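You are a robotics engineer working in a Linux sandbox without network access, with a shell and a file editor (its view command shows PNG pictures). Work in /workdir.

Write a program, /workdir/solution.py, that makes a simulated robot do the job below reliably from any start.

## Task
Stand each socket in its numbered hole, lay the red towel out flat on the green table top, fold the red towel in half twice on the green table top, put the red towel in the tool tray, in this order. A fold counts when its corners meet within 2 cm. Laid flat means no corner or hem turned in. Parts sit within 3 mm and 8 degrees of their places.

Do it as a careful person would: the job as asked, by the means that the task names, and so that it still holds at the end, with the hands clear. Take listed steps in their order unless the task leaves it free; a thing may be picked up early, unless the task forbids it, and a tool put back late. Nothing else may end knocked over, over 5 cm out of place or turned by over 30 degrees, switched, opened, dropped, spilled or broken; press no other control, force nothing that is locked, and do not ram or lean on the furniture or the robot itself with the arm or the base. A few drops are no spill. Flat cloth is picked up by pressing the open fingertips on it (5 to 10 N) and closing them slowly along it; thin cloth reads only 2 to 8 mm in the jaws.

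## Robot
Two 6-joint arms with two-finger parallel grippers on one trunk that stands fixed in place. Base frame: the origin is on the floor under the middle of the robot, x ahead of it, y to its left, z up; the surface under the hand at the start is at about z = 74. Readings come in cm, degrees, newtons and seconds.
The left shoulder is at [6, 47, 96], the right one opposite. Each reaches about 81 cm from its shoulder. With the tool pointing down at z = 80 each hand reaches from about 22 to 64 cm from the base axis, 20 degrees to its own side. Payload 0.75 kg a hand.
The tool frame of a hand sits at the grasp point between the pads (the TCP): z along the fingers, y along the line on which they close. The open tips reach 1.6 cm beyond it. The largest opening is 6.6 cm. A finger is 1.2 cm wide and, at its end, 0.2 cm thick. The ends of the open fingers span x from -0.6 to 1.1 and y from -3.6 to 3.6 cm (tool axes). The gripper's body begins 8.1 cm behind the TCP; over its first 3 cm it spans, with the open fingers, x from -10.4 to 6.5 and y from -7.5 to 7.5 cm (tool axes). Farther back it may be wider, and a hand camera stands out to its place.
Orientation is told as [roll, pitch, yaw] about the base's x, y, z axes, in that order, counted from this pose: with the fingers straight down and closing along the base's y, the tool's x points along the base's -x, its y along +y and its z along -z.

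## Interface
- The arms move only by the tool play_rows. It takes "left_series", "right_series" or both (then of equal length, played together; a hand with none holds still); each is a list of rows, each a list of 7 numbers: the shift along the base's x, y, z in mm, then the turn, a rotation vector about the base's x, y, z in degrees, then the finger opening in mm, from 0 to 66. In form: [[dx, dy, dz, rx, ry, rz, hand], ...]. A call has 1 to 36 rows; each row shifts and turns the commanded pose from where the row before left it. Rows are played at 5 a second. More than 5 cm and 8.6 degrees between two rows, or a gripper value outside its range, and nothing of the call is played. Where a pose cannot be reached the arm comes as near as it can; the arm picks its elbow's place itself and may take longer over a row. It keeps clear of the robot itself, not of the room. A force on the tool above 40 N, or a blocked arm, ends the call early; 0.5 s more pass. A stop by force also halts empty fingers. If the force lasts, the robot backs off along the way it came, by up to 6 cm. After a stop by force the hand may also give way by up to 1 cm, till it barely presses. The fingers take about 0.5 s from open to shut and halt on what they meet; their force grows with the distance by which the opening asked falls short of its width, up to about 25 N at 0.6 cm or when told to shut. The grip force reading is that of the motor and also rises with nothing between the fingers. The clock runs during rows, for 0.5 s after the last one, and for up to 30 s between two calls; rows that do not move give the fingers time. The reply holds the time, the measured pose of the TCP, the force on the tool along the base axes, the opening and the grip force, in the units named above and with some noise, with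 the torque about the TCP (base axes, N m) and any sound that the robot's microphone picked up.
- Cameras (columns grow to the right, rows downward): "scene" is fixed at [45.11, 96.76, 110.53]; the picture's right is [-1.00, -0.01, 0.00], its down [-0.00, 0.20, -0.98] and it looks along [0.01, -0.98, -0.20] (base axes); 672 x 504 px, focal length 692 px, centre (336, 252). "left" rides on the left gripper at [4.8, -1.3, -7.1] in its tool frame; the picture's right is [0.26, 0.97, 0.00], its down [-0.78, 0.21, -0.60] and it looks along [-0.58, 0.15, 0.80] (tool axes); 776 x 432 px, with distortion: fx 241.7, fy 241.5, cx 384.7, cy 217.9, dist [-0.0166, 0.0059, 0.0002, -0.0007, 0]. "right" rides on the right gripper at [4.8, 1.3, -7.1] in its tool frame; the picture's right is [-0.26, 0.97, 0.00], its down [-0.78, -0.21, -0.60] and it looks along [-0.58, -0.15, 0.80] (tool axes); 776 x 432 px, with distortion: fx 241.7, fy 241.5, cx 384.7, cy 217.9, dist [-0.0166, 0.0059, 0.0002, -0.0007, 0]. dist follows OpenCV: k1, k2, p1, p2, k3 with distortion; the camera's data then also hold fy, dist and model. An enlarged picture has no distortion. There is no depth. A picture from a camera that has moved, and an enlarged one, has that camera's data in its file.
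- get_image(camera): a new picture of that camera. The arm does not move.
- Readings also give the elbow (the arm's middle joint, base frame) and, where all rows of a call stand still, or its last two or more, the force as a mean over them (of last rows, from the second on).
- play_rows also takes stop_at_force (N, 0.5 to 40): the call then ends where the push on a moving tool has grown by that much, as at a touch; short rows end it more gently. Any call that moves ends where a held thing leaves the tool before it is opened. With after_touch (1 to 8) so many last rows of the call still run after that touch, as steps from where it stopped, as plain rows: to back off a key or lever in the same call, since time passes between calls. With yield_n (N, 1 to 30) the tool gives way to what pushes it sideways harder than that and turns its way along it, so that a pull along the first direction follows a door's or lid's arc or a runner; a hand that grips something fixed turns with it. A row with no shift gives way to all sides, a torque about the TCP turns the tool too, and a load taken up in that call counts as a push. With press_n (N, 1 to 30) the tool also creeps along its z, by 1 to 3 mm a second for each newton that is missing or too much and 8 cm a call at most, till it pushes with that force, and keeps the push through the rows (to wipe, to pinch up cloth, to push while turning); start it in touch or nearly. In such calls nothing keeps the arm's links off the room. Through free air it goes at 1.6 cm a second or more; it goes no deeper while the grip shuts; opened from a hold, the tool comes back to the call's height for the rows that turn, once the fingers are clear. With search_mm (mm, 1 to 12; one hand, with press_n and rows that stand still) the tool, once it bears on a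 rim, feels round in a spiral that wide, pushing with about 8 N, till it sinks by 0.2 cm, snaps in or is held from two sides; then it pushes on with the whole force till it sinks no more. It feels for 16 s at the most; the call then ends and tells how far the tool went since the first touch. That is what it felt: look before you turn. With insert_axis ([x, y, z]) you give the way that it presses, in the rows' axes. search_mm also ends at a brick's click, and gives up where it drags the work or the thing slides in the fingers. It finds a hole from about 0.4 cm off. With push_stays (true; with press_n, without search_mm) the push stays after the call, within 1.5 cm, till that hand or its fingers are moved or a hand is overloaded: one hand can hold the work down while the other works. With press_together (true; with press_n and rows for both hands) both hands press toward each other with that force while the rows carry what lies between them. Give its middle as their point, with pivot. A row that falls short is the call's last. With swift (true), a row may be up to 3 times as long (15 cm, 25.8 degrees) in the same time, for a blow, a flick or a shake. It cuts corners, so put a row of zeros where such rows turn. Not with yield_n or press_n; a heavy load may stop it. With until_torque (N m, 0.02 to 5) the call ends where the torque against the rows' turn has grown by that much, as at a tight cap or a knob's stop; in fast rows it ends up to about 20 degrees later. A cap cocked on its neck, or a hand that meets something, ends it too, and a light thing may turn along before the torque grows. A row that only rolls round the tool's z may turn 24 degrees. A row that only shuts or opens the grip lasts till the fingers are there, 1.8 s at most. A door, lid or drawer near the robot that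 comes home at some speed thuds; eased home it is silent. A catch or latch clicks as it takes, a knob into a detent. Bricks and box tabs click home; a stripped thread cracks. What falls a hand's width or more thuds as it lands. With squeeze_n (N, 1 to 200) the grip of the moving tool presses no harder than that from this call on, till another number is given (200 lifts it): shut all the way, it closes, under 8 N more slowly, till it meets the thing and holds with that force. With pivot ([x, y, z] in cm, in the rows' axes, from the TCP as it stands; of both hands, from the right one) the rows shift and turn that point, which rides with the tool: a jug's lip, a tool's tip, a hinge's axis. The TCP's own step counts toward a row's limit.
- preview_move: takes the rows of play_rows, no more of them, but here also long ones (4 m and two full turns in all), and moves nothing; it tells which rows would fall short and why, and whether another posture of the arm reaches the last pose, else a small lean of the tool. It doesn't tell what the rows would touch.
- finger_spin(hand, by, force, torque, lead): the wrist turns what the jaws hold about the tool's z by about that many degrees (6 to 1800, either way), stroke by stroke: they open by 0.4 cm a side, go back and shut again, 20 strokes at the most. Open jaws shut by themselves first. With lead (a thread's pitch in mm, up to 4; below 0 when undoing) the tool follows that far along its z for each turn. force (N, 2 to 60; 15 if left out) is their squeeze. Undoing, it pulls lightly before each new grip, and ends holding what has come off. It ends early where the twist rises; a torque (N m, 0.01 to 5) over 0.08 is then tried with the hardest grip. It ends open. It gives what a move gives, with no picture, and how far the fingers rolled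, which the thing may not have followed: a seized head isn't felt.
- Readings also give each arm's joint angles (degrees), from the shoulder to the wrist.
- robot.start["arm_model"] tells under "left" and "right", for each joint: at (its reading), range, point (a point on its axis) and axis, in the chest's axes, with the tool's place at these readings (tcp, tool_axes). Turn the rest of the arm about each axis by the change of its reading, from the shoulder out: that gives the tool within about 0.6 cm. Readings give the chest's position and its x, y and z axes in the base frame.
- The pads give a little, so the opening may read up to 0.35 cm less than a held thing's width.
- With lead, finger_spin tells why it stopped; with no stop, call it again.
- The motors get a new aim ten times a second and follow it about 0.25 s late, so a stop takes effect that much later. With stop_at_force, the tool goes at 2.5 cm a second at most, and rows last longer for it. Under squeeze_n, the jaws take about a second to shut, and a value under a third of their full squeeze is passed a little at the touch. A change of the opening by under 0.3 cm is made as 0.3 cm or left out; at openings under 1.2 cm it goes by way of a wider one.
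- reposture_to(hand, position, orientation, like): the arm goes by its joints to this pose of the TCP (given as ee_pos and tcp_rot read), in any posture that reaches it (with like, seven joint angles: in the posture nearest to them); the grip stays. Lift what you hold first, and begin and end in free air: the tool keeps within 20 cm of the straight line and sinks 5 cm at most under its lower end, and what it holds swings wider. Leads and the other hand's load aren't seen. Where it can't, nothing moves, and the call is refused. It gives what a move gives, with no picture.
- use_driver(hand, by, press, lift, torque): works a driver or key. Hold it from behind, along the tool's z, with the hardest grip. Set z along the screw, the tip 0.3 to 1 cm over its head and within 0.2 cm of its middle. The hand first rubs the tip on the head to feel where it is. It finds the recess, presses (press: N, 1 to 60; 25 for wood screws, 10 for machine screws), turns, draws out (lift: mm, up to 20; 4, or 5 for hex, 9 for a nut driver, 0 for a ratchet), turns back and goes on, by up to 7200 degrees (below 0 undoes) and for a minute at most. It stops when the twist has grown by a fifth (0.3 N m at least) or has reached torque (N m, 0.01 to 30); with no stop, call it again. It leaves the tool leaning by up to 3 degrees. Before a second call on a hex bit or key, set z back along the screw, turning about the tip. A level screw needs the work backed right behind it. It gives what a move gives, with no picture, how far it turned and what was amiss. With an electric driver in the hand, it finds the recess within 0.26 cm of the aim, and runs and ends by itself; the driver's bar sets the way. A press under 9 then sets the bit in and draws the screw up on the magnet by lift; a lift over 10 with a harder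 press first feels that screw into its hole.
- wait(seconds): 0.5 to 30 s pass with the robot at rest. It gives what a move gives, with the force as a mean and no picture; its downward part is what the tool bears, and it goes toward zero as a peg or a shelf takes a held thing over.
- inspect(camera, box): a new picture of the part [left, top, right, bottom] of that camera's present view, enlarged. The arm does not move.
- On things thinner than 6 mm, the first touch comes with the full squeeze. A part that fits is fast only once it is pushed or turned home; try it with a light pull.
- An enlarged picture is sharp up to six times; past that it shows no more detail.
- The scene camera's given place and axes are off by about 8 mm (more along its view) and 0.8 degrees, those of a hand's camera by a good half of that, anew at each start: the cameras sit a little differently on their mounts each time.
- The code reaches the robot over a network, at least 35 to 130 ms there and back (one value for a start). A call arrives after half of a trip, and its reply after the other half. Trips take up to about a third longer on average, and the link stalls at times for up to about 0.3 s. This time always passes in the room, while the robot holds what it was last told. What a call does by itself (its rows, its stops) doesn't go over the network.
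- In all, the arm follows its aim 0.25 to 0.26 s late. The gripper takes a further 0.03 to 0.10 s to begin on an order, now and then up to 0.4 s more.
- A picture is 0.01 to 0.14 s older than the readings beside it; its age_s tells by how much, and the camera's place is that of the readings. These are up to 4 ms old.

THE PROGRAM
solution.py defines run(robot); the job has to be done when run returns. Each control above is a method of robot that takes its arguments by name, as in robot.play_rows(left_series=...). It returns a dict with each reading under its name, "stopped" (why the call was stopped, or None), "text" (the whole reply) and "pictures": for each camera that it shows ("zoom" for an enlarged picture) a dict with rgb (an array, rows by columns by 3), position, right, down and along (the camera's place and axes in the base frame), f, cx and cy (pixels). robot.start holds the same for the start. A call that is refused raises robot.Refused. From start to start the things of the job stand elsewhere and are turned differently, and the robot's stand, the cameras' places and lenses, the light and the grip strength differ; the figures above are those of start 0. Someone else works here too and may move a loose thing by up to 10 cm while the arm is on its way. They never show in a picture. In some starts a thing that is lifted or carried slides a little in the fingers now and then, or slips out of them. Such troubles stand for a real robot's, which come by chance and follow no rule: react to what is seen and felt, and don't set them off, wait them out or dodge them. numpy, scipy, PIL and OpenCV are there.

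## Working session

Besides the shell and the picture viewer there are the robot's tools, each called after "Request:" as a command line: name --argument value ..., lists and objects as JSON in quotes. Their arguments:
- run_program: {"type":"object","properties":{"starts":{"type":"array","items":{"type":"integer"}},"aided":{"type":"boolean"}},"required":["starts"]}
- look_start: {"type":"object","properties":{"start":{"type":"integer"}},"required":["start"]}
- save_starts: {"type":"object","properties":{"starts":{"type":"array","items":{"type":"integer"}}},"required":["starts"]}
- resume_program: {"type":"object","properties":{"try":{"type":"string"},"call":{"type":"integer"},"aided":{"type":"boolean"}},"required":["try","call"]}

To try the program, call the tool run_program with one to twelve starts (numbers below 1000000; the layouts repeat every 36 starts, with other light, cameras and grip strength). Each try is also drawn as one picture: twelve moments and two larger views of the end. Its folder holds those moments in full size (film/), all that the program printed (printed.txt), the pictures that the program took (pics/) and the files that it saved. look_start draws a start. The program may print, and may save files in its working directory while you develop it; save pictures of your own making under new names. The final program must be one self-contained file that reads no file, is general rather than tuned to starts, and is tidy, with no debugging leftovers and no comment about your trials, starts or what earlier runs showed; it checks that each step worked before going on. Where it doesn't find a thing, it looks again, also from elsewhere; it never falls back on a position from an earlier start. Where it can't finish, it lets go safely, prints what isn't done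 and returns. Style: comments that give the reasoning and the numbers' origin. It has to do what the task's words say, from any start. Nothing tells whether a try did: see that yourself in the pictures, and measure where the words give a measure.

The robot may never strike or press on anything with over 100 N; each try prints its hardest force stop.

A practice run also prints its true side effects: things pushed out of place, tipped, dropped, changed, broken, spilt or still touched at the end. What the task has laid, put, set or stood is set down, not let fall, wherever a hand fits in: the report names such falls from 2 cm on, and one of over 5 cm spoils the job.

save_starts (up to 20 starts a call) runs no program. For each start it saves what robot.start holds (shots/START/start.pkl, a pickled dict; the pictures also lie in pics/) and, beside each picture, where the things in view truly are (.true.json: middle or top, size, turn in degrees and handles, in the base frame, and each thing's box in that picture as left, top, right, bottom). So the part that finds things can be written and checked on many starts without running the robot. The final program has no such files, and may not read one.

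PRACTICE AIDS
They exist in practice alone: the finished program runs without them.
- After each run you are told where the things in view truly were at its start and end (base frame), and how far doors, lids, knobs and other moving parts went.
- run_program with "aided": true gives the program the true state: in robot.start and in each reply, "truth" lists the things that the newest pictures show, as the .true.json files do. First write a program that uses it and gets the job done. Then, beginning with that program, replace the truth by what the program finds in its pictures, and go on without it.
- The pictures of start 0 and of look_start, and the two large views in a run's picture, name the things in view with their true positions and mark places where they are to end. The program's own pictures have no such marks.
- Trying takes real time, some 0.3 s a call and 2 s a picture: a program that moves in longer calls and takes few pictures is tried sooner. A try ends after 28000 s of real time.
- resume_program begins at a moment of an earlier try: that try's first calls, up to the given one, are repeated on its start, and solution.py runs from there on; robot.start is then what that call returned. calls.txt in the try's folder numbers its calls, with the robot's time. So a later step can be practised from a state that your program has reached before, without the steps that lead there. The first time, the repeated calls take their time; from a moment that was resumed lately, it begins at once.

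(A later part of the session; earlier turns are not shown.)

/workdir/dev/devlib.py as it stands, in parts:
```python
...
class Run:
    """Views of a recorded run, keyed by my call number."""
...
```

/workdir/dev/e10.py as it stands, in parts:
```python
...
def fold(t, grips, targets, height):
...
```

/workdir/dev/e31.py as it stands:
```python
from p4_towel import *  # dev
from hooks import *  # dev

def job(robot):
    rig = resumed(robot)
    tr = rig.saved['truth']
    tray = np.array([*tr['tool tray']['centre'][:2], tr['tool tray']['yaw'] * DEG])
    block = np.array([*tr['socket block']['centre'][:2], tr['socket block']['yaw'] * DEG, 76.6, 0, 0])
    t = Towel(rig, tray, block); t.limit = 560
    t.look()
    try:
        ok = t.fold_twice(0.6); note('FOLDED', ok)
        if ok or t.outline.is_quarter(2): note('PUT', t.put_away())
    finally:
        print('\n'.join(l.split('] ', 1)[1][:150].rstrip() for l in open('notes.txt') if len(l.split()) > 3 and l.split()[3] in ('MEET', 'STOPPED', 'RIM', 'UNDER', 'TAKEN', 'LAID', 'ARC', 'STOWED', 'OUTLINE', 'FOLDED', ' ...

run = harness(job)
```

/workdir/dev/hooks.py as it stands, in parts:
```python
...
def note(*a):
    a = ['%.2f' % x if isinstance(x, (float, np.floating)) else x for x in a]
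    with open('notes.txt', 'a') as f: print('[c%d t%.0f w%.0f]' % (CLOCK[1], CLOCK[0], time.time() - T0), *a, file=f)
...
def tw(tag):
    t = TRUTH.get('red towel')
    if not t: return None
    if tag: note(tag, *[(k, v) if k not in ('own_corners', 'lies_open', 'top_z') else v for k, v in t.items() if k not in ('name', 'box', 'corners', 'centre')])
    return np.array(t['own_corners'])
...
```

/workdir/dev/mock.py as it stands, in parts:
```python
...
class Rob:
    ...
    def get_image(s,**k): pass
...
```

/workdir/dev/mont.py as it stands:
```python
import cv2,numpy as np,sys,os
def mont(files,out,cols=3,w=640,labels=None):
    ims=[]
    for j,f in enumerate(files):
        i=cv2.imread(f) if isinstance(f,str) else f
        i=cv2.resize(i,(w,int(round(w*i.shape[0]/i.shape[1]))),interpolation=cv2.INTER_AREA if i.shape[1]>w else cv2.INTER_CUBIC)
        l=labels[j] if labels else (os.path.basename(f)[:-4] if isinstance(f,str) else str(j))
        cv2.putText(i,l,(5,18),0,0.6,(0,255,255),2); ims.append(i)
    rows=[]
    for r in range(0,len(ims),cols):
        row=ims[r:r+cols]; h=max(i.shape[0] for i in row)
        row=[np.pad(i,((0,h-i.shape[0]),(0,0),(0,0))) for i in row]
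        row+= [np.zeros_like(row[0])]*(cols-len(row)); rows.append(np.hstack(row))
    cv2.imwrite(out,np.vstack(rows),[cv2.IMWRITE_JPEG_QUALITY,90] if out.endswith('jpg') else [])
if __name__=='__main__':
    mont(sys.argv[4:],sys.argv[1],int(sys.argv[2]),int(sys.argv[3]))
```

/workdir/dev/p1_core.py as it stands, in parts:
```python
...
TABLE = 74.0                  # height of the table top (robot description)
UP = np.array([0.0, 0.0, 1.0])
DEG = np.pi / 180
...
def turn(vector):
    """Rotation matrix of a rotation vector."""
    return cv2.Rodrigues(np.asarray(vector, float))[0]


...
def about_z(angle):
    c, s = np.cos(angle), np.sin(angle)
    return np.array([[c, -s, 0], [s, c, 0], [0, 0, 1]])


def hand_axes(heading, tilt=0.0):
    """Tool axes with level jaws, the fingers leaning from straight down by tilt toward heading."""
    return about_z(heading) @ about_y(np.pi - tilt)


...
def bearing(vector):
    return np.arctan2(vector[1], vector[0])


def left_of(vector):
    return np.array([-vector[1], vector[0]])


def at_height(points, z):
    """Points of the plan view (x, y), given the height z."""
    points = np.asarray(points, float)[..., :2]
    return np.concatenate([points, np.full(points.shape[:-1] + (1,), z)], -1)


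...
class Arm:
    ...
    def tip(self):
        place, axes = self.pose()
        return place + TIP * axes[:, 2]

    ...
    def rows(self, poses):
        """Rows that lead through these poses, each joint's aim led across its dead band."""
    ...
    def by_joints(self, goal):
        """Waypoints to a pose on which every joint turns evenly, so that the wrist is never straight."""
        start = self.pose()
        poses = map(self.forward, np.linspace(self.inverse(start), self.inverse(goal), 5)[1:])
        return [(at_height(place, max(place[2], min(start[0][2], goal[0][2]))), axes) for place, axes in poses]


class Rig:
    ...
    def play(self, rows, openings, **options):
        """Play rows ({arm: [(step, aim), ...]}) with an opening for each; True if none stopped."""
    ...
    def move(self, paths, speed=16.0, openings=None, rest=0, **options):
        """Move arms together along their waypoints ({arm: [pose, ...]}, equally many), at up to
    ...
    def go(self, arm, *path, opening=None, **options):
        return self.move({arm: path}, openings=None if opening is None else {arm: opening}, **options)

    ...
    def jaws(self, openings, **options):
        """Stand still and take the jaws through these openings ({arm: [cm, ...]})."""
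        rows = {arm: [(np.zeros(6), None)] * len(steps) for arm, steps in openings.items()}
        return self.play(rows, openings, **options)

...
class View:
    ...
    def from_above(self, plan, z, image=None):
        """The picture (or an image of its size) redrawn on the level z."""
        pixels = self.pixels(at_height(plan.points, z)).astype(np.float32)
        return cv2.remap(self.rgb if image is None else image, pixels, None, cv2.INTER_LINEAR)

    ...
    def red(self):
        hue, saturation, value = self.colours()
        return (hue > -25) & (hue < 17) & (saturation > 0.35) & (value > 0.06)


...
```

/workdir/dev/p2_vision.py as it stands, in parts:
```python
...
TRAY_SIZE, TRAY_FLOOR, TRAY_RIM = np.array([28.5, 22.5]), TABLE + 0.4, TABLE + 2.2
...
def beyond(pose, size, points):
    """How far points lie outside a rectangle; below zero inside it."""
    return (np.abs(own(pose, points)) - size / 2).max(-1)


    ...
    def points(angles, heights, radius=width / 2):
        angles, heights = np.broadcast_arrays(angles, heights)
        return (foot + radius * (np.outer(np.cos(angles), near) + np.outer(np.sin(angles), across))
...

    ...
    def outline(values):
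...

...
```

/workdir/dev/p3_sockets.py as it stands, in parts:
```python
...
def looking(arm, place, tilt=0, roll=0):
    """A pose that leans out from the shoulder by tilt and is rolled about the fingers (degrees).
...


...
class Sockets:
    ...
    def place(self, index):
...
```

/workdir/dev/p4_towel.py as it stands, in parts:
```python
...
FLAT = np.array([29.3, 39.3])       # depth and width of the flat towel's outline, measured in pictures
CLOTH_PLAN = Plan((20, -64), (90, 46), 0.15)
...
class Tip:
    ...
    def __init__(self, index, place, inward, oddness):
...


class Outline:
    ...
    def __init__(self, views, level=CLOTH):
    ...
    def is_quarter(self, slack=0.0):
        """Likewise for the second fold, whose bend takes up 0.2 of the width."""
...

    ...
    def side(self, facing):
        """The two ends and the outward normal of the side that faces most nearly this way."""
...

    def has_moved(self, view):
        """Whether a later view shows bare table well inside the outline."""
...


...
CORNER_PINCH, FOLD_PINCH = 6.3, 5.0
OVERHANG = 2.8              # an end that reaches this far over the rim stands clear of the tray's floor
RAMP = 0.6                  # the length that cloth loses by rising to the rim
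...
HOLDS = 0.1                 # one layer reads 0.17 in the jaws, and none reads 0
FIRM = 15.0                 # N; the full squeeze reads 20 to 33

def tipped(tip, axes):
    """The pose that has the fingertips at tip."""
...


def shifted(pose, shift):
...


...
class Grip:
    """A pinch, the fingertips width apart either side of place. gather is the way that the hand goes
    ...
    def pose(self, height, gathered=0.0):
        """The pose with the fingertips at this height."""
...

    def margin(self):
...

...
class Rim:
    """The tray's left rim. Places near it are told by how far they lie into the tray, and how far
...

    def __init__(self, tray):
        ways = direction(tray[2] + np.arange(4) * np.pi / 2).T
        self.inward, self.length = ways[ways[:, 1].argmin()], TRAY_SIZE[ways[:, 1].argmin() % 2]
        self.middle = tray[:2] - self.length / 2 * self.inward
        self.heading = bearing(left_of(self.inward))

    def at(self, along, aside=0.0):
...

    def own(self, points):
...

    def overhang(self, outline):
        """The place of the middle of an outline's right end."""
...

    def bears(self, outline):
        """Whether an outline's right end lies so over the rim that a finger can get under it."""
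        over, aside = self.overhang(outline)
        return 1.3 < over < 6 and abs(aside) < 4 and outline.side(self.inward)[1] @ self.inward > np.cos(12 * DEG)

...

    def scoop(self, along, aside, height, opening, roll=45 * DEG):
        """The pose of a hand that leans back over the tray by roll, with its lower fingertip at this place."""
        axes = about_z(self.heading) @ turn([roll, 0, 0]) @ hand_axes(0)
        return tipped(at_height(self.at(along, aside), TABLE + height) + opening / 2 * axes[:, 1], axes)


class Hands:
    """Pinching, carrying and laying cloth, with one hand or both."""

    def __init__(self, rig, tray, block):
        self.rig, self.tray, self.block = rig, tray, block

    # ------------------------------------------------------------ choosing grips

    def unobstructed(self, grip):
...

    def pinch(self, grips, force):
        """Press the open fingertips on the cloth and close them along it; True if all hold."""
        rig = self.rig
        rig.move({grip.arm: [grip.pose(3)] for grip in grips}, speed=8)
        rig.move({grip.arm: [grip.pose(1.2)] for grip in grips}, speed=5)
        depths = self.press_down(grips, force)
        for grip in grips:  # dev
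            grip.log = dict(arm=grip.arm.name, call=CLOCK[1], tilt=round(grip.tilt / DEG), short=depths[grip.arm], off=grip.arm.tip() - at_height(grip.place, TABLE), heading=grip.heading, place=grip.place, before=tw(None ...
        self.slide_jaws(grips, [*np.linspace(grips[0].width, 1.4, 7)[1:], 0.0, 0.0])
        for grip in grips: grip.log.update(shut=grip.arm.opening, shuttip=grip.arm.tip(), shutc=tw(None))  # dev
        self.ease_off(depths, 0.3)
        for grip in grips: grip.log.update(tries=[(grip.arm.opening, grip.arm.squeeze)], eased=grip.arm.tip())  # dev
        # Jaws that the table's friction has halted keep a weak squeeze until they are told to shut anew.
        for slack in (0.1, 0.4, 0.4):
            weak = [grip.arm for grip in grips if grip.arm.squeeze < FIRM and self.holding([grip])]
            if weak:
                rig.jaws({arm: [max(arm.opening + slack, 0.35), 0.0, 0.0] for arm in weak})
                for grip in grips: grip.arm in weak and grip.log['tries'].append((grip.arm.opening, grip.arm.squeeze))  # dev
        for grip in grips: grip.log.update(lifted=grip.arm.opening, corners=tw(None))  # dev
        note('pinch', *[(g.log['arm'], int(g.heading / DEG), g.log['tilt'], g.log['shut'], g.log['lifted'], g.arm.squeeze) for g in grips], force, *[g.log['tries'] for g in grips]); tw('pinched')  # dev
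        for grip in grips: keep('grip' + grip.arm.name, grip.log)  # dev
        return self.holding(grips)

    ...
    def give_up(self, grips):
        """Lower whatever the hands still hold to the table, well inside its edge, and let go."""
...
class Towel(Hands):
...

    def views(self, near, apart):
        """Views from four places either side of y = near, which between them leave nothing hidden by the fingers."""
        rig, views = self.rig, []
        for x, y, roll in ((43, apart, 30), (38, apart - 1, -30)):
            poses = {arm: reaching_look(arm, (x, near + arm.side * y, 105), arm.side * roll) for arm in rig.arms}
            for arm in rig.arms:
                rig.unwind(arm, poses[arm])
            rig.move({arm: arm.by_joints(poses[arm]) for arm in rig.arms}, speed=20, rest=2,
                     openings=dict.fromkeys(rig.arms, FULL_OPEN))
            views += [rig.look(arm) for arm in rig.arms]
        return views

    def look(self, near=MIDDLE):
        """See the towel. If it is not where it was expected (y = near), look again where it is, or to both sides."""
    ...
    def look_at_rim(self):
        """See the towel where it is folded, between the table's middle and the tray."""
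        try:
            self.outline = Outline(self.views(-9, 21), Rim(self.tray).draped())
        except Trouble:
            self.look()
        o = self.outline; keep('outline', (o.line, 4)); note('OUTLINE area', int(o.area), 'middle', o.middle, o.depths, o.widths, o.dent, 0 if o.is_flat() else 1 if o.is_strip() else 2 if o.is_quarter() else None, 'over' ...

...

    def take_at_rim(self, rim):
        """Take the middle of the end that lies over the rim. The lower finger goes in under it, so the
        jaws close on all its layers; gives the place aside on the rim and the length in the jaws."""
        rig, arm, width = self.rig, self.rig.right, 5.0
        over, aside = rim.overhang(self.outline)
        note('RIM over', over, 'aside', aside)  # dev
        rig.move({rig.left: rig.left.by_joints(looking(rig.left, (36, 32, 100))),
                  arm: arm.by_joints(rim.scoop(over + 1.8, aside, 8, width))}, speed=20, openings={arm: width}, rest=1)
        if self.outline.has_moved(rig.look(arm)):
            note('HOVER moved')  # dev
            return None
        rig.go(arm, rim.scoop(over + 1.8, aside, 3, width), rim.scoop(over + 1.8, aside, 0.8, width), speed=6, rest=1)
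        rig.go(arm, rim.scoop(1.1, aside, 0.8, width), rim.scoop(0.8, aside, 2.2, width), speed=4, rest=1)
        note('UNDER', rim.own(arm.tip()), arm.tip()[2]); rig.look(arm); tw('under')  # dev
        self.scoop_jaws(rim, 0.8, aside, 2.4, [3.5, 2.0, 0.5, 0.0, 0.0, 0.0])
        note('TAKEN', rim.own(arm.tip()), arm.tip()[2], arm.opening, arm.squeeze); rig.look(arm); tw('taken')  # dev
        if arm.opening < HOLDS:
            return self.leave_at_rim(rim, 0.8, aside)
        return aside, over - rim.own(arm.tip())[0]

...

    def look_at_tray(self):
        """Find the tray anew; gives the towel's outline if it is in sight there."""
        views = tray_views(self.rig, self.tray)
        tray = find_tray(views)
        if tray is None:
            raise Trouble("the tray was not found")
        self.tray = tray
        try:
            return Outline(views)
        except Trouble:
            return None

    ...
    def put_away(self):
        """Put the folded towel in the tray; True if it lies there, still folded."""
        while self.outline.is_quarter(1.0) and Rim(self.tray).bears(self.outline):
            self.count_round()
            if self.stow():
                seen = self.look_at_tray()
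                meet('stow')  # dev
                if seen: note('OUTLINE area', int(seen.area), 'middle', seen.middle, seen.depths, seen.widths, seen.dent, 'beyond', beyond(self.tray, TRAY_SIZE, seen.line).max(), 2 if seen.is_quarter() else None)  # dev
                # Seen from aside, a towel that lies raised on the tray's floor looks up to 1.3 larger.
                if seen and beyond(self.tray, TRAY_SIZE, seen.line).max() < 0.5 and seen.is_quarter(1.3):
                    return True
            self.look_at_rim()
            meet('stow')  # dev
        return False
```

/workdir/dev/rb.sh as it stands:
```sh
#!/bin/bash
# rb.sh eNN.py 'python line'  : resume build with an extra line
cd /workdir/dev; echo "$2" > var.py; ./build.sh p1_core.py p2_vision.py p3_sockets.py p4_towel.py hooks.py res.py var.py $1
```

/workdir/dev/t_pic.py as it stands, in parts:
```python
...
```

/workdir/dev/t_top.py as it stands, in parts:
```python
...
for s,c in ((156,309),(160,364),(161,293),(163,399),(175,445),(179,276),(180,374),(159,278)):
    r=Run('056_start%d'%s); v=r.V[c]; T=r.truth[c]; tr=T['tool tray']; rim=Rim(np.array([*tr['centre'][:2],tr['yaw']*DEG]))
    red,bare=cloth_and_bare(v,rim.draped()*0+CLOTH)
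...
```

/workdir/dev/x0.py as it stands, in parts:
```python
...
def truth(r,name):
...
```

```bash
cd /workdir/dev; cp p4_towel.py p4_towel_056.py; python3 - <<'E'
import re
s=open('p4_towel.py').read()
def rep(a,b):
    global s
    assert s.count(a)==1,(s.count(a),a)
    s=s.replace(a,b)
rep("OVERHANG = 2.8              #","OVERHANG = 3.6              #")
rep('''    def __init__(self, tray):
        ways =''','''    def __init__(self, tray, wall):
        ways =''')
rep('''        self.heading = bearing(left_of(self.inward))
''','''        self.heading, self.wall = bearing(left_of(self.inward)), wall
''')
rep('''        return 1.3 < over < 6 and''','''        return 1.6 < over < 6.5 and''')
a=s.index("    def scoop(self, along"); b=s.index("class Hands:")
s=s[:a]+'''    def scoop(self, along, aside, height, opening=0.0, roll=55, spin=0.0):
        """The pose of a hand that leans back over the tray by roll degrees, with its lower fingertip at this place.
        The flatter that finger lies, the farther it gets under cloth; but the wrist, 24 back from the
        fingertips and 4 thick, keeps 1 off the wall."""
        room = self.at(along, aside)[1] - self.wall - 1
        roll = min(roll * DEG, np.arcsin(min(room / 24, 1)) - np.arctan2(4, 24))
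        axes = about_z(self.heading + spin) @ turn([roll, 0, 0]) @ hand_axes(0)
        return tipped(at_height(self.at(along, aside), TABLE + height) + opening / 2 * axes[:, 1], axes)

    def end_in(self, view):
        """The near corner of the end that a view shows over the rim, if any; cloth in the hand lies farther left."""
        places = self.own(CLOTH_PLAN.points[view.from_above(CLOTH_PLAN, TRAY_RIM + 0.3, np.float32(view.red())) > 0.5])
        along, aside = places[(np.abs(places[:, 0] - 3.5) < 4) & (np.abs(places[:, 1]) < 13)].T
        if len(along) * CLOTH_PLAN.cell ** 2 < 6:
            return None
        near = np.percentile(aside, 1)
        return np.array([np.percentile(along[np.abs(aside - near - 3) < 2], 98), near])


'''+s[b:]
s=s.replace("Rim(self.tray)","self.rim")
rep('''    def views(self, near, apart):''','''    @property
    def rim(self):
        return Rim(self.tray, self.rig.wall)

    def views(self, near, apart):''')
# firm grip shared
a=s.index("        # Jaws that the table's friction has halted"); b=s.index("        for grip in grips: grip.log.update(lifted=")
s=s[:a]+"        self.tighten([grip.arm for grip in grips])\n"+s[b:]
rep('''    def pinch(self, grips, force):''','''    def tighten(self, arms):
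        """Jaws that friction has halted keep a weak squeeze until they are told to shut anew."""
        for slack in (0.1, 0.4, 0.4):
            weak = [arm for arm in arms if arm.squeeze < FIRM and arm.opening > HOLDS]
            if weak:
                self.rig.jaws({arm: [max(arm.opening + slack, 0.35), 0.0, 0.0] for arm in weak})

    def pinch(self, grips, force):''')
a=s.index("    def take_at_rim(self"); b=s.index("    def look_at_tray(self")
s=s[:a]+'''    def take_at_rim(self, least):
        """Take the middle of the end that lies over the rim. The lower finger goes in under it, so the jaws close
        on all its layers, and then read at least this much. Gives the place aside and the length in the jaws."""
        rig, arm, rim, width = self.rig, self.rig.right, self.rim, 5.0
        over, aside = rim.overhang(self.outline)
        note('RIM over', over, 'aside', aside)  # dev
        rig.move({rig.left: rig.left.by_joints(looking(rig.left, (36, 32, 100))),
                  arm: arm.by_joints(rim.scoop(over + 1.6, aside, 8, width))}, speed=20, openings={arm: width}, rest=1)
        if self.outline.has_moved(rig.look(arm)):
            note('HOVER moved')  # dev
            return None
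        rig.go(arm, *[rim.scoop(over + 1.6, aside, height, width) for height in (3, 0.75)], speed=6, rest=1)
        note('LOW', rim.own(arm.tip()), arm.tip()[2]); tw('low')  # dev
        rig.go(arm, rim.scoop(1.0, aside, 0.75, width), rim.scoop(0.8, aside, 2.2, width), speed=4, rest=1)
        note('UNDER', rim.own(arm.tip()), arm.tip()[2]); rig.look(arm); tw('under')  # dev
        self.scoop_jaws(0.6, aside, 2.6, [3.5, 2.0, 0.5, 0.0, 0.0, 0.0])
        self.tighten([arm])
        note('TAKEN', rim.own(arm.tip()), arm.tip()[2], arm.opening, arm.squeeze); rig.look(arm); tw('taken')  # dev
        if arm.opening < least:
            return self.leave_at_rim(0.6, aside)
        return aside, over - rim.own(arm.tip())[0]

    def scoop_jaws(self, along, aside, height, openings, spin=0.0):
        """Take the right hand's jaws through openings, with the lower fingertip standing still."""
        arm = self.rig.right
        poses = [self.rim.scoop(along, aside, height, opening, spin=spin) for opening in openings]
        self.rig.play({arm: arm.rows(poses)}, {arm: openings})

    def leave_at_rim(self, along, aside, spin=0.0):
        """Open the jaws, and draw the lower finger out from under the end that lies over the rim."""
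        self.scoop_jaws(along, aside, 3.0, [1.5, 3.0, 3.0], spin)
        self.rig.go(self.rig.right, *[self.rim.scoop(along + back, aside, height, 3.0, spin=spin)
                                      for back, height in ((3.8, 2.8), (5, 10))], speed=6)
        tw('left')  # dev

    def lead(self, aside, *stops, spin=0.0, **options):
        """Take the right hand through stops in line with the tray, each a way along, a height and a roll; True if
        it still holds. For more reach it only rolls further, about the held hem: any other lean would skew the strip."""
        arm, way = self.rig.right, []
        for along, height, least in stops:
            poses = [self.rim.scoop(along, aside, height, 0, roll, spin) for roll in range(least, 61, 5)]
            way.append(next((pose for pose in poses if arm.margin(pose) > 3 * DEG), max(poses, key=arm.margin)))
        return self.rig.go(arm, *way, **options) and arm.opening > HOLDS

    def fold_crosswise(self):
        """The second fold. The right hand lifts the strip by its right end, lands the other end in the tray and
        draws it out to the left, which straightens both layers, till that end just lies over the rim. Then it
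        brings its own end back onto that one, on an arc flat enough to leave the lower half at rest."""
        rig, arm, rim = self.rig, self.rig.right, self.rim
        taken = self.take_at_rim(TWO_HEMS)
        if not taken:
            return None
        aside, held = taken
        length, grip = FLAT[1] - held, Grip(arm, rim.at(0, aside), rim.heading)
        start = OVERHANG + RAMP - length
        if not self.lead(aside, (0, 6, 50), (-4, 20, 15), (-2, length - 2, 0), (17, length + 3, 0), speed=12, rest=4):
            return self.give_up([grip])
        tw('hung'); rig.robot.get_image(camera='scene')  # dev
        if not (self.lead(aside, (10, length - 3, 0), (-12, length / 2 + 1, 0), (start + 5, 7, 0), speed=9)
                and self.lead(aside, (start, 4, 0), speed=4, rest=1)):
            return self.give_up([grip])
        note('LAID', rim.own(arm.tip()), arm.tip()[2], start, arm.opening); tw('laid')  # dev
        span = OVERHANG - held - start
        if not self.lead(aside, *[(start + share * span, height, roll) for share, height, roll in (
                (0.1, 9, 0), (0.25, 11.5, 0), (0.5, 14.5, 0), (0.76, 11.3, 20))], speed=8, rest=1):
            return self.give_up([grip])
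        corner = rim.end_in(rig.look(arm))
        note('CORNER', corner); tw('top')  # dev
        if corner is None:
            return self.give_up([grip])
        # Once let go, the hem lies 0.9 short of where it is held, and its near corner 6.7 aside from the fingertips.
        # The corner that is seen is the outer one of two, which lie some 0.6 apart.
        end, beside = corner + [0.6 - held, 7.0]
        spin = (beside - aside) / span
        if not (self.lead(beside, (end - 3.5, 7, 40), (end - 1, 4.6, 55), spin=spin, speed=8)
                and self.lead(beside, (end, 3.0, 55), spin=spin, speed=4, rest=1)):
            return self.give_up([grip])
        note('ARC', rim.own(arm.tip()), arm.tip()[2], end, beside, arm.opening); tw('down')  # dev
        return self.leave_at_rim(end, beside, spin)

    # ------------------------------------------------------------ into the tray

    def stow(self):
        """Take the folded towel by its four hems and draw it in over the rim; True if it has come so far.
        The jaws keep the hems together: drawn by its bend, the towel would unroll by a step of the weave."""
        rig, arm, rim = self.rig, self.rig.right, self.rim
        taken = self.take_at_rim(FOUR_HEMS)
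        if not taken:
            return False
        aside, held = taken
        # The bend is to lie 1 to 3 inside the rim. The hems fall 1 farther than they are held.
        end = min((rim.length + FLAT[1] / 2) / 2, 22.5) - held - 1
        # The hand stands up as far as the wall makes it; 16 back from the fingertips it is 7.5 to a side.
        roll = min(np.arcsin((rim.at(end)[1] - rig.wall - 9) / 16) / DEG, 30)
        rig.go(arm, rim.scoop(3, aside, 4.5), rim.scoop(end / 2, aside / 2, 5, 0, 30), rim.scoop(end - 1, 0, 3.4, 0, roll), speed=7)
        note('TRAY', TRUTH.get('tool tray', {}).get('centre'))  # dev
        rig.go(arm, rim.scoop(end, 0, 1.9, 0, roll), speed=4, rest=1)
        note('STOWED', arm.tip(), arm.opening, roll, TRUTH.get('tool tray', {}).get('centre')); tw('down')  # dev
        rig.jaws({arm: [1.5, 3.0]})
        rig.go(arm, shifted(arm.pose(), at_height(0.8 * rim.inward, 2.5)), shifted(arm.pose(), 10 * UP), speed=6)
        tw('left')  # dev
        return True

'''+s[b:]
rep("FIRM = 15.0 ","TWO_HEMS, FOUR_HEMS = 0.18, 0.35    # likewise two hems read 0.19 to 0.25, and four 0.37 to 0.42\nFIRM = 15.0 ")
rep("beyond(self.tray, TRAY_SIZE, seen.line).max() < 0.5 and seen.is_quarter(1.3)","beyond(self.tray, TRAY_SIZE, seen.line).max() < 1.2 and seen.is_quarter(1.7)")
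rep("looks up to 1.3 larger","looks up to 1.7 larger")
open('p4_towel.py','w').write(s)
E
sed -i "s/'LAID', 'ARC'/'LAID', 'CORNER', 'ARC'/" e31.py; cat x12.py | head -50; python3 x12.py 2>&1 | tail -20
```

```text
from mock import *
wire(p4_towel); p4_towel.meet=lambda t:None; p4_towel.TRUTH={}
r=Run('055_start138'); rig=mockrig(r,26)
for a in rig.arms: a.squeeze=25
t=Towel(rig,np.array([40.1,-48.1,1.57]),np.array([70,-45,1.0,76.6])); Outline.has_moved=lambda s,v: False
O=outlines(r); rim=Rim(t.tray); t.stretch=lambda g: 35.0
def home(): t.views(1,16)
t.outline=Outline(O[0][1]); print(t.outline.is_flat(0)); home(); print(t.fold_lengthwise()); home(); t.open_further(); home()
t.outline=Outline(O[1][1],rim.draped()); print(t.outline.is_strip(),rim.bears(t.outline)); t.fold_crosswise(); home(); t.peel(); home()
t.outline=Outline(O[2][1],rim.draped()); print(t.outline.is_quarter(),rim.bears(t.outline)); print(t.stow()); home(); t.peel()
Traceback (most recent call last):
  File "/workdir/dev/x12.py", line 6, in <module>
    O=outlines(r); rim=Rim(t.tray); t.stretch=lambda g: 35.0
                       ~~~^^^^^^^^
TypeError: Rim.__init__() missing 1 required positional argument: 'wall'
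```

```bash
cd /workdir/dev; sed -i 's/rim=Rim(t.tray)/rim=t.rim/' x12.py; sed -i "s/tr\['yaw'\]\*DEG\]))/tr['yaw']*DEG]),-63.6)/" t_rim.py t_top.py; cat mock.py | head -50; sed -i 's/^def home/Rim.end_in=lambda s,v: np.array([3.0,-7.0])\ndef home/' x12.py; python3 x12.py 2>&1 | tail -30 | cut -c1-200; python3 - <<'E'
import sys; sys.argv=['x']
from t_out import *
for s,c in ((156,309),(160,364),(161,293),(163,399),(175,445),(179,276),(180,374),(159,278)):
    r=Run('056_start%d'%s); v=r.V[c]; T=r.truth[c]; tr=T['tool tray']; rim=Rim(np.array([*tr['centre'][:2],tr['yaw']*DEG]),-63.6)
    C=np.array(T['red towel']['own_corners']); print(s, np.round(rim.end_in(v),1), np.round(rim.own(C[C[:,2]<80,:2]).ravel(),1))
E
```

```text
from t_out import *
import p4_towel, hooks, sys
np.set_printoptions(precision=1,suppress=True,linewidth=200)
class Rob:
    last={'left_gripper_force':0,'right_gripper_force':0}
    def get_image(s,**k): pass
def mockrig(r,front=26):
    rig=r.rig; rig.front=front; rig.wall=-63.6; rig.robot=Rob(); rig.n=0
    def play(rows,openings,**o):
        for arm in rows:
            aim=rows[arm][-1][1]
            for st,a in rows[arm]:
                assert norm(st[:3])<=50 and norm(st[3:])<=8.6,(arm.name,st)
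                if a is not None:
                    m=arm.margin(arm.forward(a[0]+arm.errors[:6]))
                    if m<-3*DEG: print('   margin',arm.name,m/DEG,arm.forward(a[0])[0]); break
            if aim is not None: arm.read,arm.lead=aim
            arm.asked=openings[arm][-1]; arm.opening=max(arm.asked,0.25)
        rig.n+=len(rows[arm])/5+0.6
        g=rig.hand_gap(rig.left.pose(),rig.right.pose())
        if g<2: print('   gap',g)
        return True
    rig.play=play; rig.look=lambda arm: None
    return rig
def wire(*mods):
    for m in mods:
        for k in ('keep','tw','label','CLOCK'): setattr(m,k,getattr(hooks,k))
        m.note=lambda *a: print(*['%.2f'%x if isinstance(x,float) else x for x in a])
    hooks.note=lambda *a: None
True
FOLD1 True
pinch ('left', -91, 0, 0.25, 0.25, 25) ('right', 88, 0, 0.25, 0.25, 25) 7.00 [(0.25, 25)] [(0.25, 25)]
True
CHOSEN 5.55 [ 29.2 -15.6] 0.21 None [30.6 23. ] 0.12 None best 5.55 hem 0 [0. 0. 0. 0.]
pinch ('left', 44, 0, 0.25, 0.25, 25) ('right', 132, 0, 0.25, 0.25, 25) 6.00 [(0.25, 25)] [(0.25, 25)]
spread False 2 47 135
eased 35.00 46.17 0.25 0.25
True True
RIM over 2.65 aside -0.17
LOW [ 2.8 -0.2] 76.80
UNDER [-0.6 -0.2] 78.25
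TAKEN [ 0.6 -0.2] 76.60 0.25 25
LAID [-33.1  -0.2] 78.00 -33.05 0.25
CORNER [ 3. -7.]
ARC [1.6 0. ] 77.00 1.55 0.00 0.25
PEEL left [0 1] [36.2  2.5]
pinch ('left', -1, 0, 0.25, 0.25, 25) 4.00 [(0.25, 25)]
TRAIL left
True True
RIM over 2.70 aside 0.12
LOW [2.9 0.1] 76.80
UNDER [-0.6  0.1] 78.25
TAKEN [0.6 0.1] 76.60 0.25 25
False
PEEL right [-1  0] [ 32.6 -20.4]
pinch ('right', 89, 0, 0.25, 0.25, 25) 4.00 [(0.25, 25)]
TRAIL right
156 [ 3.1 -8.1] [ 2.7 -7.7  1.7 -8.3]
160 [ 1.9 -6.9] [ 3.1 -5.5  2.4 -6.9]
161 [ 1.6 -6.4] [ 1.7 -7.1  1.6 -7.4]
163 [ 2.1 -8. ] [ 0.6 -8.   0.7 -7.9]
175 [ 1.4 -6.8] [ 1.6 -7.8  2.  -7.1]
179 [ 3.3 -6.1] [ 3.1 -3.8  1.4 -5.8]
180 [ 1.4 -3.3] [ 1.4 -3.5  1.2 -3.8]
159 [ 2.1 -9. ] [ 2.8 -5.6  1.7 -8.7]
```

```bash
cd /workdir/dev; ./rb.sh e31.py 'V=0'
```

```text
2476 lines
```

Request:
resume_program --try "042_start138" --call 222 --aided true

```text
start 138: the program ran to its end; ended at 449 s after 88 calls; force stops 0; side effects: none; picture: runs/057_start138/film.png
truly, at the start (base frame, cm): socket block middle [73.4, -47.4, 75.3], turned -149.0 degrees; thirteen millimetre socket middle [45.6, -54.9, 76.3], turned -89.0 degrees; seventeen millimetre socket middle [34.9, -39.5, 76.3], turned -89.0 degrees; nineteen millimetre socket middle [40.5, -47.5, 76.3], turned -89.0 degrees; twenty-two millimetre socket middle [35.1, -55.0, 76.3], turned -89.0 degrees; twenty-seven millimetre socket middle [45.4, -39.9, 76.3], turned -89.0 degrees; red towel middle [49.6, -17.1, 75.7], its own corners [[45.0, -16.1, 74.1], [45.7, -28.9, 77.6], [56.9, -27.4, 74.1], [55.6, -3.6, 74.1]], 30% lying open; green table top top [60.0, 7.7, 74.0], turned 90.0 degrees; tray top [40.5, -48.0, 74.4], turned -89.0 degrees; tool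 tray middle [40.5, -48.0, 75.1], turned -89.0 degrees
truly, at the end (base frame, cm): socket block middle [71.2, -47.6, 75.3], turned -145.0 degrees; thirteen millimetre socket middle [79.6, -42.7, 76.9], turned -25.0 degrees; seventeen millimetre socket middle [76.2, -45.1, 76.9], turned -37.0 degrees; nineteen millimetre socket middle [72.6, -47.6, 76.9], turned -139.0 degrees; twenty-two millimetre socket middle [68.7, -50.3, 76.9], turned -28.0 degrees; twenty-seven millimetre socket middle [64.4, -53.3, 76.9], turned -69.0 degrees; red towel middle [40.1, -26.8, 75.5], its own corners [[33.0, -35.1, 77.1], [42.2, -19.2, 74.9], [46.5, -41.4, 74.5], [28.5, -34.6, 77.2]], 33% lying open; green table top top [60.0, 7.7, 74.0], turned 90.0 degrees; tray top [40.5, -48.0, 74.4], turned -89.0 degrees; tool tray middle [40.5, -48.0, 75.1], turned -89.0 degrees
OUTLINE area 1149 middle [44.22  3.33] [29.34 29.06] [39.23 39.7 ] 0.82 0
OUTLINE area 569 middle [ 40.41 -17.5 ] [15.04 14.89] [38.42 37.99] 0.82 1 over [ 2.73 -7.76  2.83  7.12]
MEET fold1 a [-0.4 -0.3] [-0.5 -0.3] b [ -0.9 -38.4] [ -1.  -38.4] max 38.73 z [75.1 74.5 74.1 74.1]
RIM over 2.78 aside -0.32
UNDER [-0.6  -0.23] 78.43
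TAKEN [ 0.35 -0.33] 76.86 0.17 31.70
OUTLINE area 562 middle [ 40.43 -17.38] [15.   14.73] [38.75 37.29] 1.15 None over [ 3.03 -7.65  2.16  7.05]
MEET fold2 a [ 0.7 -0.4] [-0.6 -0.4] b [  0.3 -38.7] [ -1.  -38.7] max 39.10 z [75.8 75.1 74.1 74.1]
RIM over 2.59 aside -0.30
UNDER [-0.47 -0.07] 78.33
TAKEN [ 0.44 -0.28] 76.86 0.17 32.10
OUTLINE area 558 middle [ 40.44 -17.33] [14.87 14.66] [38.22 37.66] 1.07 1 over [ 2.55 -7.62  2.49  7.04]
MEET fold2 a [1.1 0. ] [-0.6 -0.4] b [  0.8 -38.2] [ -0.9 -38.6] max 38.61 z [75.1 74.8 74.1 74.1]
RIM over 2.52 aside -0.29
UNDER [-0.57 -0.24] 78.26
TAKEN [ 0.47 -0.33] 76.58 0.21 31.50
LAID [-33.09  -0.32] 77.90 -33.05 0.21
CORNER [ 1.5 -9.3]
ARC [-0.09 -2.26] 77.07 0.05 -2.30 0.21
OUTLINE area 347 middle [ 38.92 -28.5 ] [15.88 23.3 ] [16.71 21.47] 1.79 None over [  0.68 -11.88   6.47  10.69]
MEET fold2 a [ -9.2 -15.9] [-18.    6.8] b [ 4.5 -0.5] [-4.3 22.2] max 22.61 z [77.1 74.9 74.5 77.2]
FOLDED False
calls 88 t 449.3 wall 374
```

```bash
cd /workdir/dev; grep -n "\] \(low\|under\|taken\|hung\|laid\|top\|down\|left\|seen\|LOW\)" ../runs/057_start138/notes.txt | cut -c1-170; python3 - <<'E'
from devlib import *
r=Run('057_start138'); print([(c,r.log[c][1]['camera']) for c in r.files])
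E
```

```text
4:[c6 t308 w14] seen 75.30 [[29.4, -15.5, 74.1], [58.3, -16.0, 74.1], [60.0, 22.8, 75.2], [30.8, 23.4, 74.1]] 0.99
11:[c25 t348 w126] down 79.80 [[33.2, -36.7, 75.1], [33.6, -36.5, 74.6], [34.8, 2.0, 74.1], [34.2, 1.7, 74.1]] 0.44
12:[c28 t352 w138] left 76.90 [[33.3, -36.7, 75.1], [33.7, -36.4, 74.5], [34.7, 2.0, 74.1], [34.2, 1.7, 74.1]] 0.50
14:[c35 t359 w149] seen 76.90 [[33.3, -36.7, 75.1], [33.7, -36.4, 74.5], [34.7, 2.0, 74.1], [34.2, 1.7, 74.1]] 0.50
17:[c38 t366 w156] LOW [ 2.97 -0.19] 76.72
18:[c38 t366 w156] low 76.90 [[33.3, -36.7, 75.1], [33.7, -36.4, 74.5], [34.7, 2.0, 74.1], [34.2, 1.7, 74.1]] 0.50
20:[c40 t368 w164] under 78.00 [[34.4, -36.7, 76.3], [34.3, -36.6, 75.4], [34.7, 2.0, 74.1], [34.2, 1.7, 74.1]] 0.49
22:[c42 t370 w173] taken 77.80 [[34.7, -36.6, 77.0], [33.6, -36.7, 75.5], [34.7, 2.0, 74.1], [34.1, 1.6, 74.1]] 0.50
23:[c44 t374 w185] left 77.10 [[34.4, -37.1, 75.8], [33.7, -36.7, 75.1], [34.7, 2.0, 74.1], [34.1, 1.6, 74.1]] 0.50
25:[c50 t381 w196] seen 77.10 [[34.4, -37.1, 75.8], [33.7, -36.7, 75.1], [34.7, 2.0, 74.1], [34.1, 1.6, 74.1]] 0.50
28:[c53 t388 w204] LOW [ 2.79 -0.36] 76.88
29:[c53 t388 w204] low 77.10 [[34.4, -37.1, 75.8], [33.7, -36.7, 75.1], [34.7, 2.0, 74.1], [34.1, 1.6, 74.1]] 0.50
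31:[c55 t390 w211] under 77.90 [[34.7, -37.0, 75.8], [33.8, -36.7, 75.1], [34.7, 2.0, 74.1], [34.1, 1.6, 74.1]] 0.50
33:[c57 t392 w219] taken 77.80 [[35.1, -36.5, 75.7], [34.0, -36.7, 74.7], [34.7, 2.0, 74.1], [34.1, 1.6, 74.1]] 0.50
34:[c59 t396 w231] left 77.80 [[34.9, -36.6, 75.1], [33.8, -36.6, 74.8], [34.7, 2.0, 74.1], [34.1, 1.6, 74.1]] 0.50
36:[c65 t403 w244] seen 77.80 [[34.9, -36.6, 75.1], [33.8, -36.6, 74.8], [34.7, 2.0, 74.1], [34.1, 1.6, 74.1]] 0.50
39:[c68 t410 w252] LOW [ 2.77 -0.26] 76.80
40:[c68 t410 w252] low 77.80 [[34.9, -36.6, 75.1], [33.8, -36.6, 74.8], [34.7, 2.0, 74.1], [34.1, 1.6, 74.1]] 0.50
42:[c70 t412 w259] under 78.00 [[35.1, -36.5, 75.2], [33.8, -36.6, 74.7], [34.7, 2.0, 74.1], [34.1, 1.6, 74.1]] 0.50
44:[c72 t413 w268] taken 77.80 [[35.0, -36.1, 76.5], [33.7, -36.9, 75.5], [34.7, 1.9, 74.1], [34.1, 1.5, 74.1]] 0.50
45:[c73 t420 w287] hung 115.00 [[38.0, -54.0, 114.7], [41.7, -46.7, 95.0], [40.9, -51.0, 74.5], [34.6, -56.0, 77.3]] 0.11
47:[c76 t429 w322] laid 79.30 [[34.7, -2.5, 78.7], [42.7, -18.0, 74.2], [46.0, -40.6, 74.5], [28.5, -34.1, 76.6]] 0.51
49:[c78 t434 w342] top 87.00 [[36.6, -29.6, 84.8], [42.7, -18.0, 74.3], [46.0, -40.6, 74.5], [28.5, -34.0, 76.5]] 0.35
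51:[c80 t438 w353] down 79.20 [[32.5, -33.4, 75.8], [42.6, -18.6, 75.2], [46.0, -40.7, 74.5], [28.1, -33.7, 76.0]] 0.32
52:[c82 t442 w362] left 78.90 [[33.0, -35.1, 77.1], [42.2, -19.2, 74.9], [46.5, -41.4, 74.5], [28.5, -34.6, 77.2]] 0.33
54:[c88 t449 w374] seen 78.90 [[33.0, -35.1, 77.1], [42.2, -19.2, 74.9], [46.5, -41.4, 74.5], [28.5, -34.6, 77.2]] 0.33
[(2, 'left'), (3, 'right'), (5, 'left'), (6, 'right'), (9, 'right'), (11, 'right'), (13, 'right'), (15, 'left'), (16, 'right'), (31, 'left'), (32, 'right'), (34, 'left'), (35, 'right'), (37, 'right'), (40, 'right'), (42, 'right'), (46, 'left'), (47, 'right'), (49, 'left'), (50, 'right'), (52, 'right'), (55, 'right'), (57, 'right'), (61, 'left'), (62, 'right'), (64, 'left'), (65, 'right'), (67, 'right'), (70, 'right'), (72, 'right'), (74, 'scene'), (78, 'right'), (84, 'left'), (85, 'right'), (87, 'left'), (88, 'right')]
```

```bash
cd /workdir/dev; python3 t_pic.py 3 520 057_138:35,37,40,42,55,57,70,72,74
```

```text
(no output)
```

View /workdir/v/a.jpg

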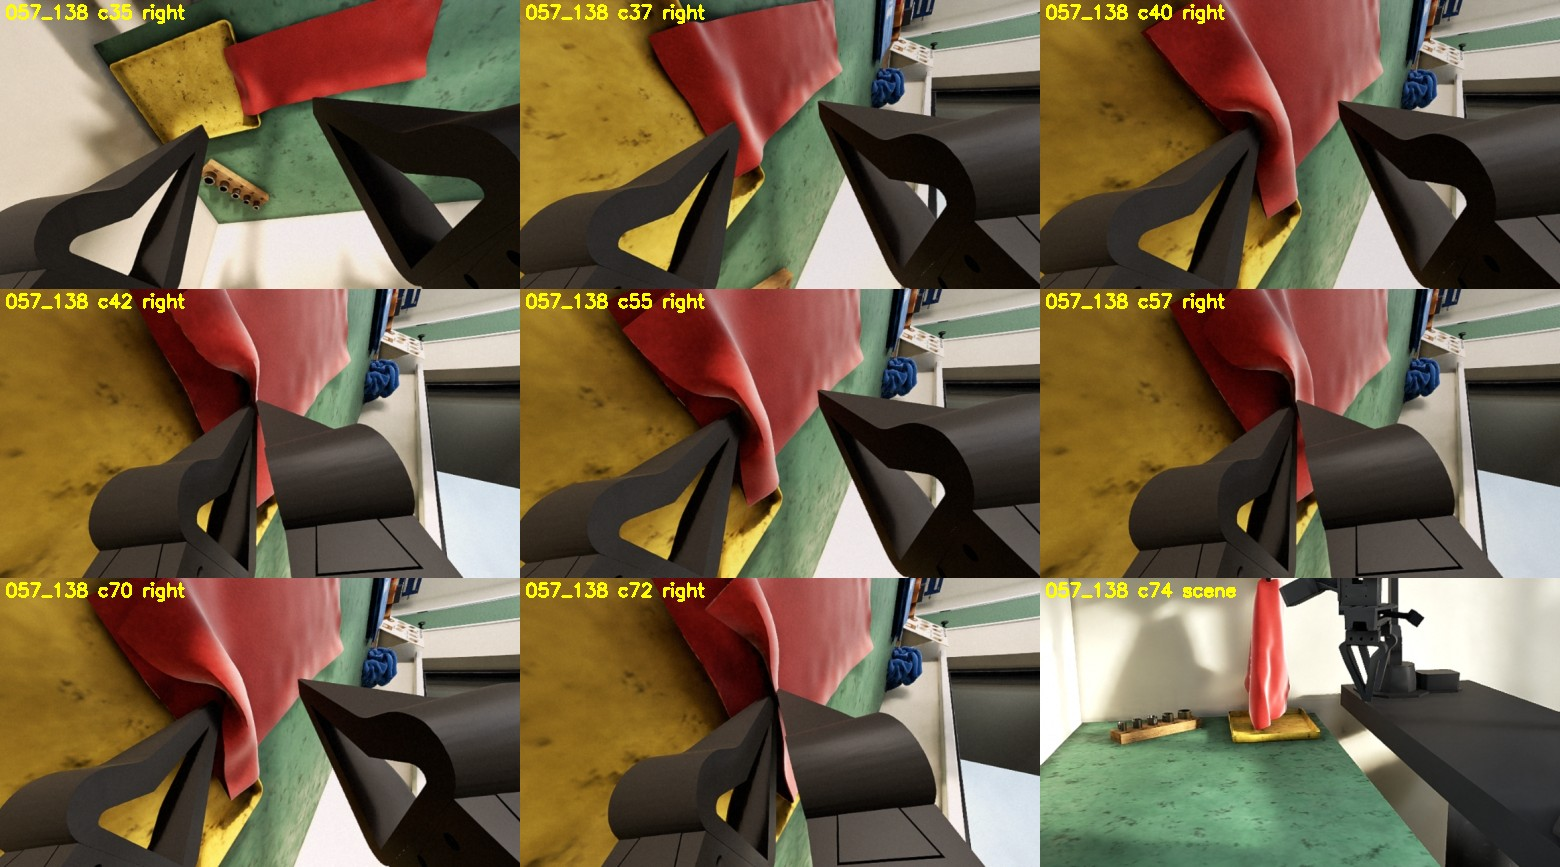

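```bash
cd /workdir/dev; L=""; for s in 156 160 161 163 175 179 180 159 162 164 157; do L="$L 056_$s:$(grep '\] taken ' ../runs/056_start$s/notes.txt | head -1 | sed 's/\[c\([0-9]*\) .*/\1/')"; done; for s in 156 160 161 163 175; do L="$L 056_$s:$(grep '\] taken ' ../runs/056_start$s/notes.txt | sed -n 2p | sed 's/\[c\([0-9]*\) .*/\1/')"; done; echo $L; CROP=150,0,560,330 python3 t_pic.py 6 260 $L 057_138:42,72; python3 - <<'E'
from t_out import *
import re
np.set_printoptions(precision=1, suppress=True, linewidth=200)
for s in (156,160,161,163,175,179,180,159,162,164,157):
    r=Run('056_start%d'%s); txt=open(r.d+'/notes.txt').read(); out=[]
    for m in list(re.finditer(r'\[c(\d+) [^\]]*\] RIM over (\S+)',txt))[:2]:
        c=int(m.group(1)); T=r.truth[c]; tr=T['tool tray']; rim=Rim(np.array([*tr['centre'][:2],tr['yaw']*DEG]),-63.6); C=np.array(T['red towel']['own_corners']); P=rim.own(C[:,:2]); k=P[:,0]>-6
        out+=[m.group(2),P[k,0],C[k,2]-74,'|']
    print(s,*out)
E
```

```text
056_156:305 056_160:360 056_161:289 056_163:395 056_175:441 056_179:272 056_180:370 056_159:274 056_162:274 056_164:468 056_157:283 056_156:326 056_160:381 056_161:310 056_163:416 056_175:462
156 2.50 [2.9 2.5] [1.9 1.3] | 2.55 [2.6 1.6 3.2 2.6] [2.5 2.5 3.2 2.5] |
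160 2.50 [2.3 2.2] [2.4 1.6] | 3.28 [2.6 2.2 3.5 2.8] [3.2 2.5 1.2 1.5] |
161 2.33 [2.6 2.2] [1.9 1.2] | 2.71 [2.1 1.7 2.7 2.7] [2.6 2.5 3.3 2.5] |
163 2.29 [2.1 2.7] [2.1 1.3] | 2.61 [1.  1.  2.6 2.8] [2.6 2.5 2.9 2.8] |
175 2.52 [1.3 2. ] [2.9 1.6] | 2.28 [1.4 2.3 1.9 2.3] [3.6 2.6 2.7 2.5] |
179 2.53 [2.  2.1] [2.4 2. ] |
180 2.29 [2.3 2.4] [2.1 1.9] |
159 2.56 [1.6 2.2] [3.7 1.8] |
162 2.13 [1.9 2. ] [2.2 1.9] |
164 2.04 [3.1 2.8] [1.5 1.3] |
157 2.94 [3.5 2.5] [1.4 1.3] | 2.89 [3.4 2.6] [1.  0.7] |
```

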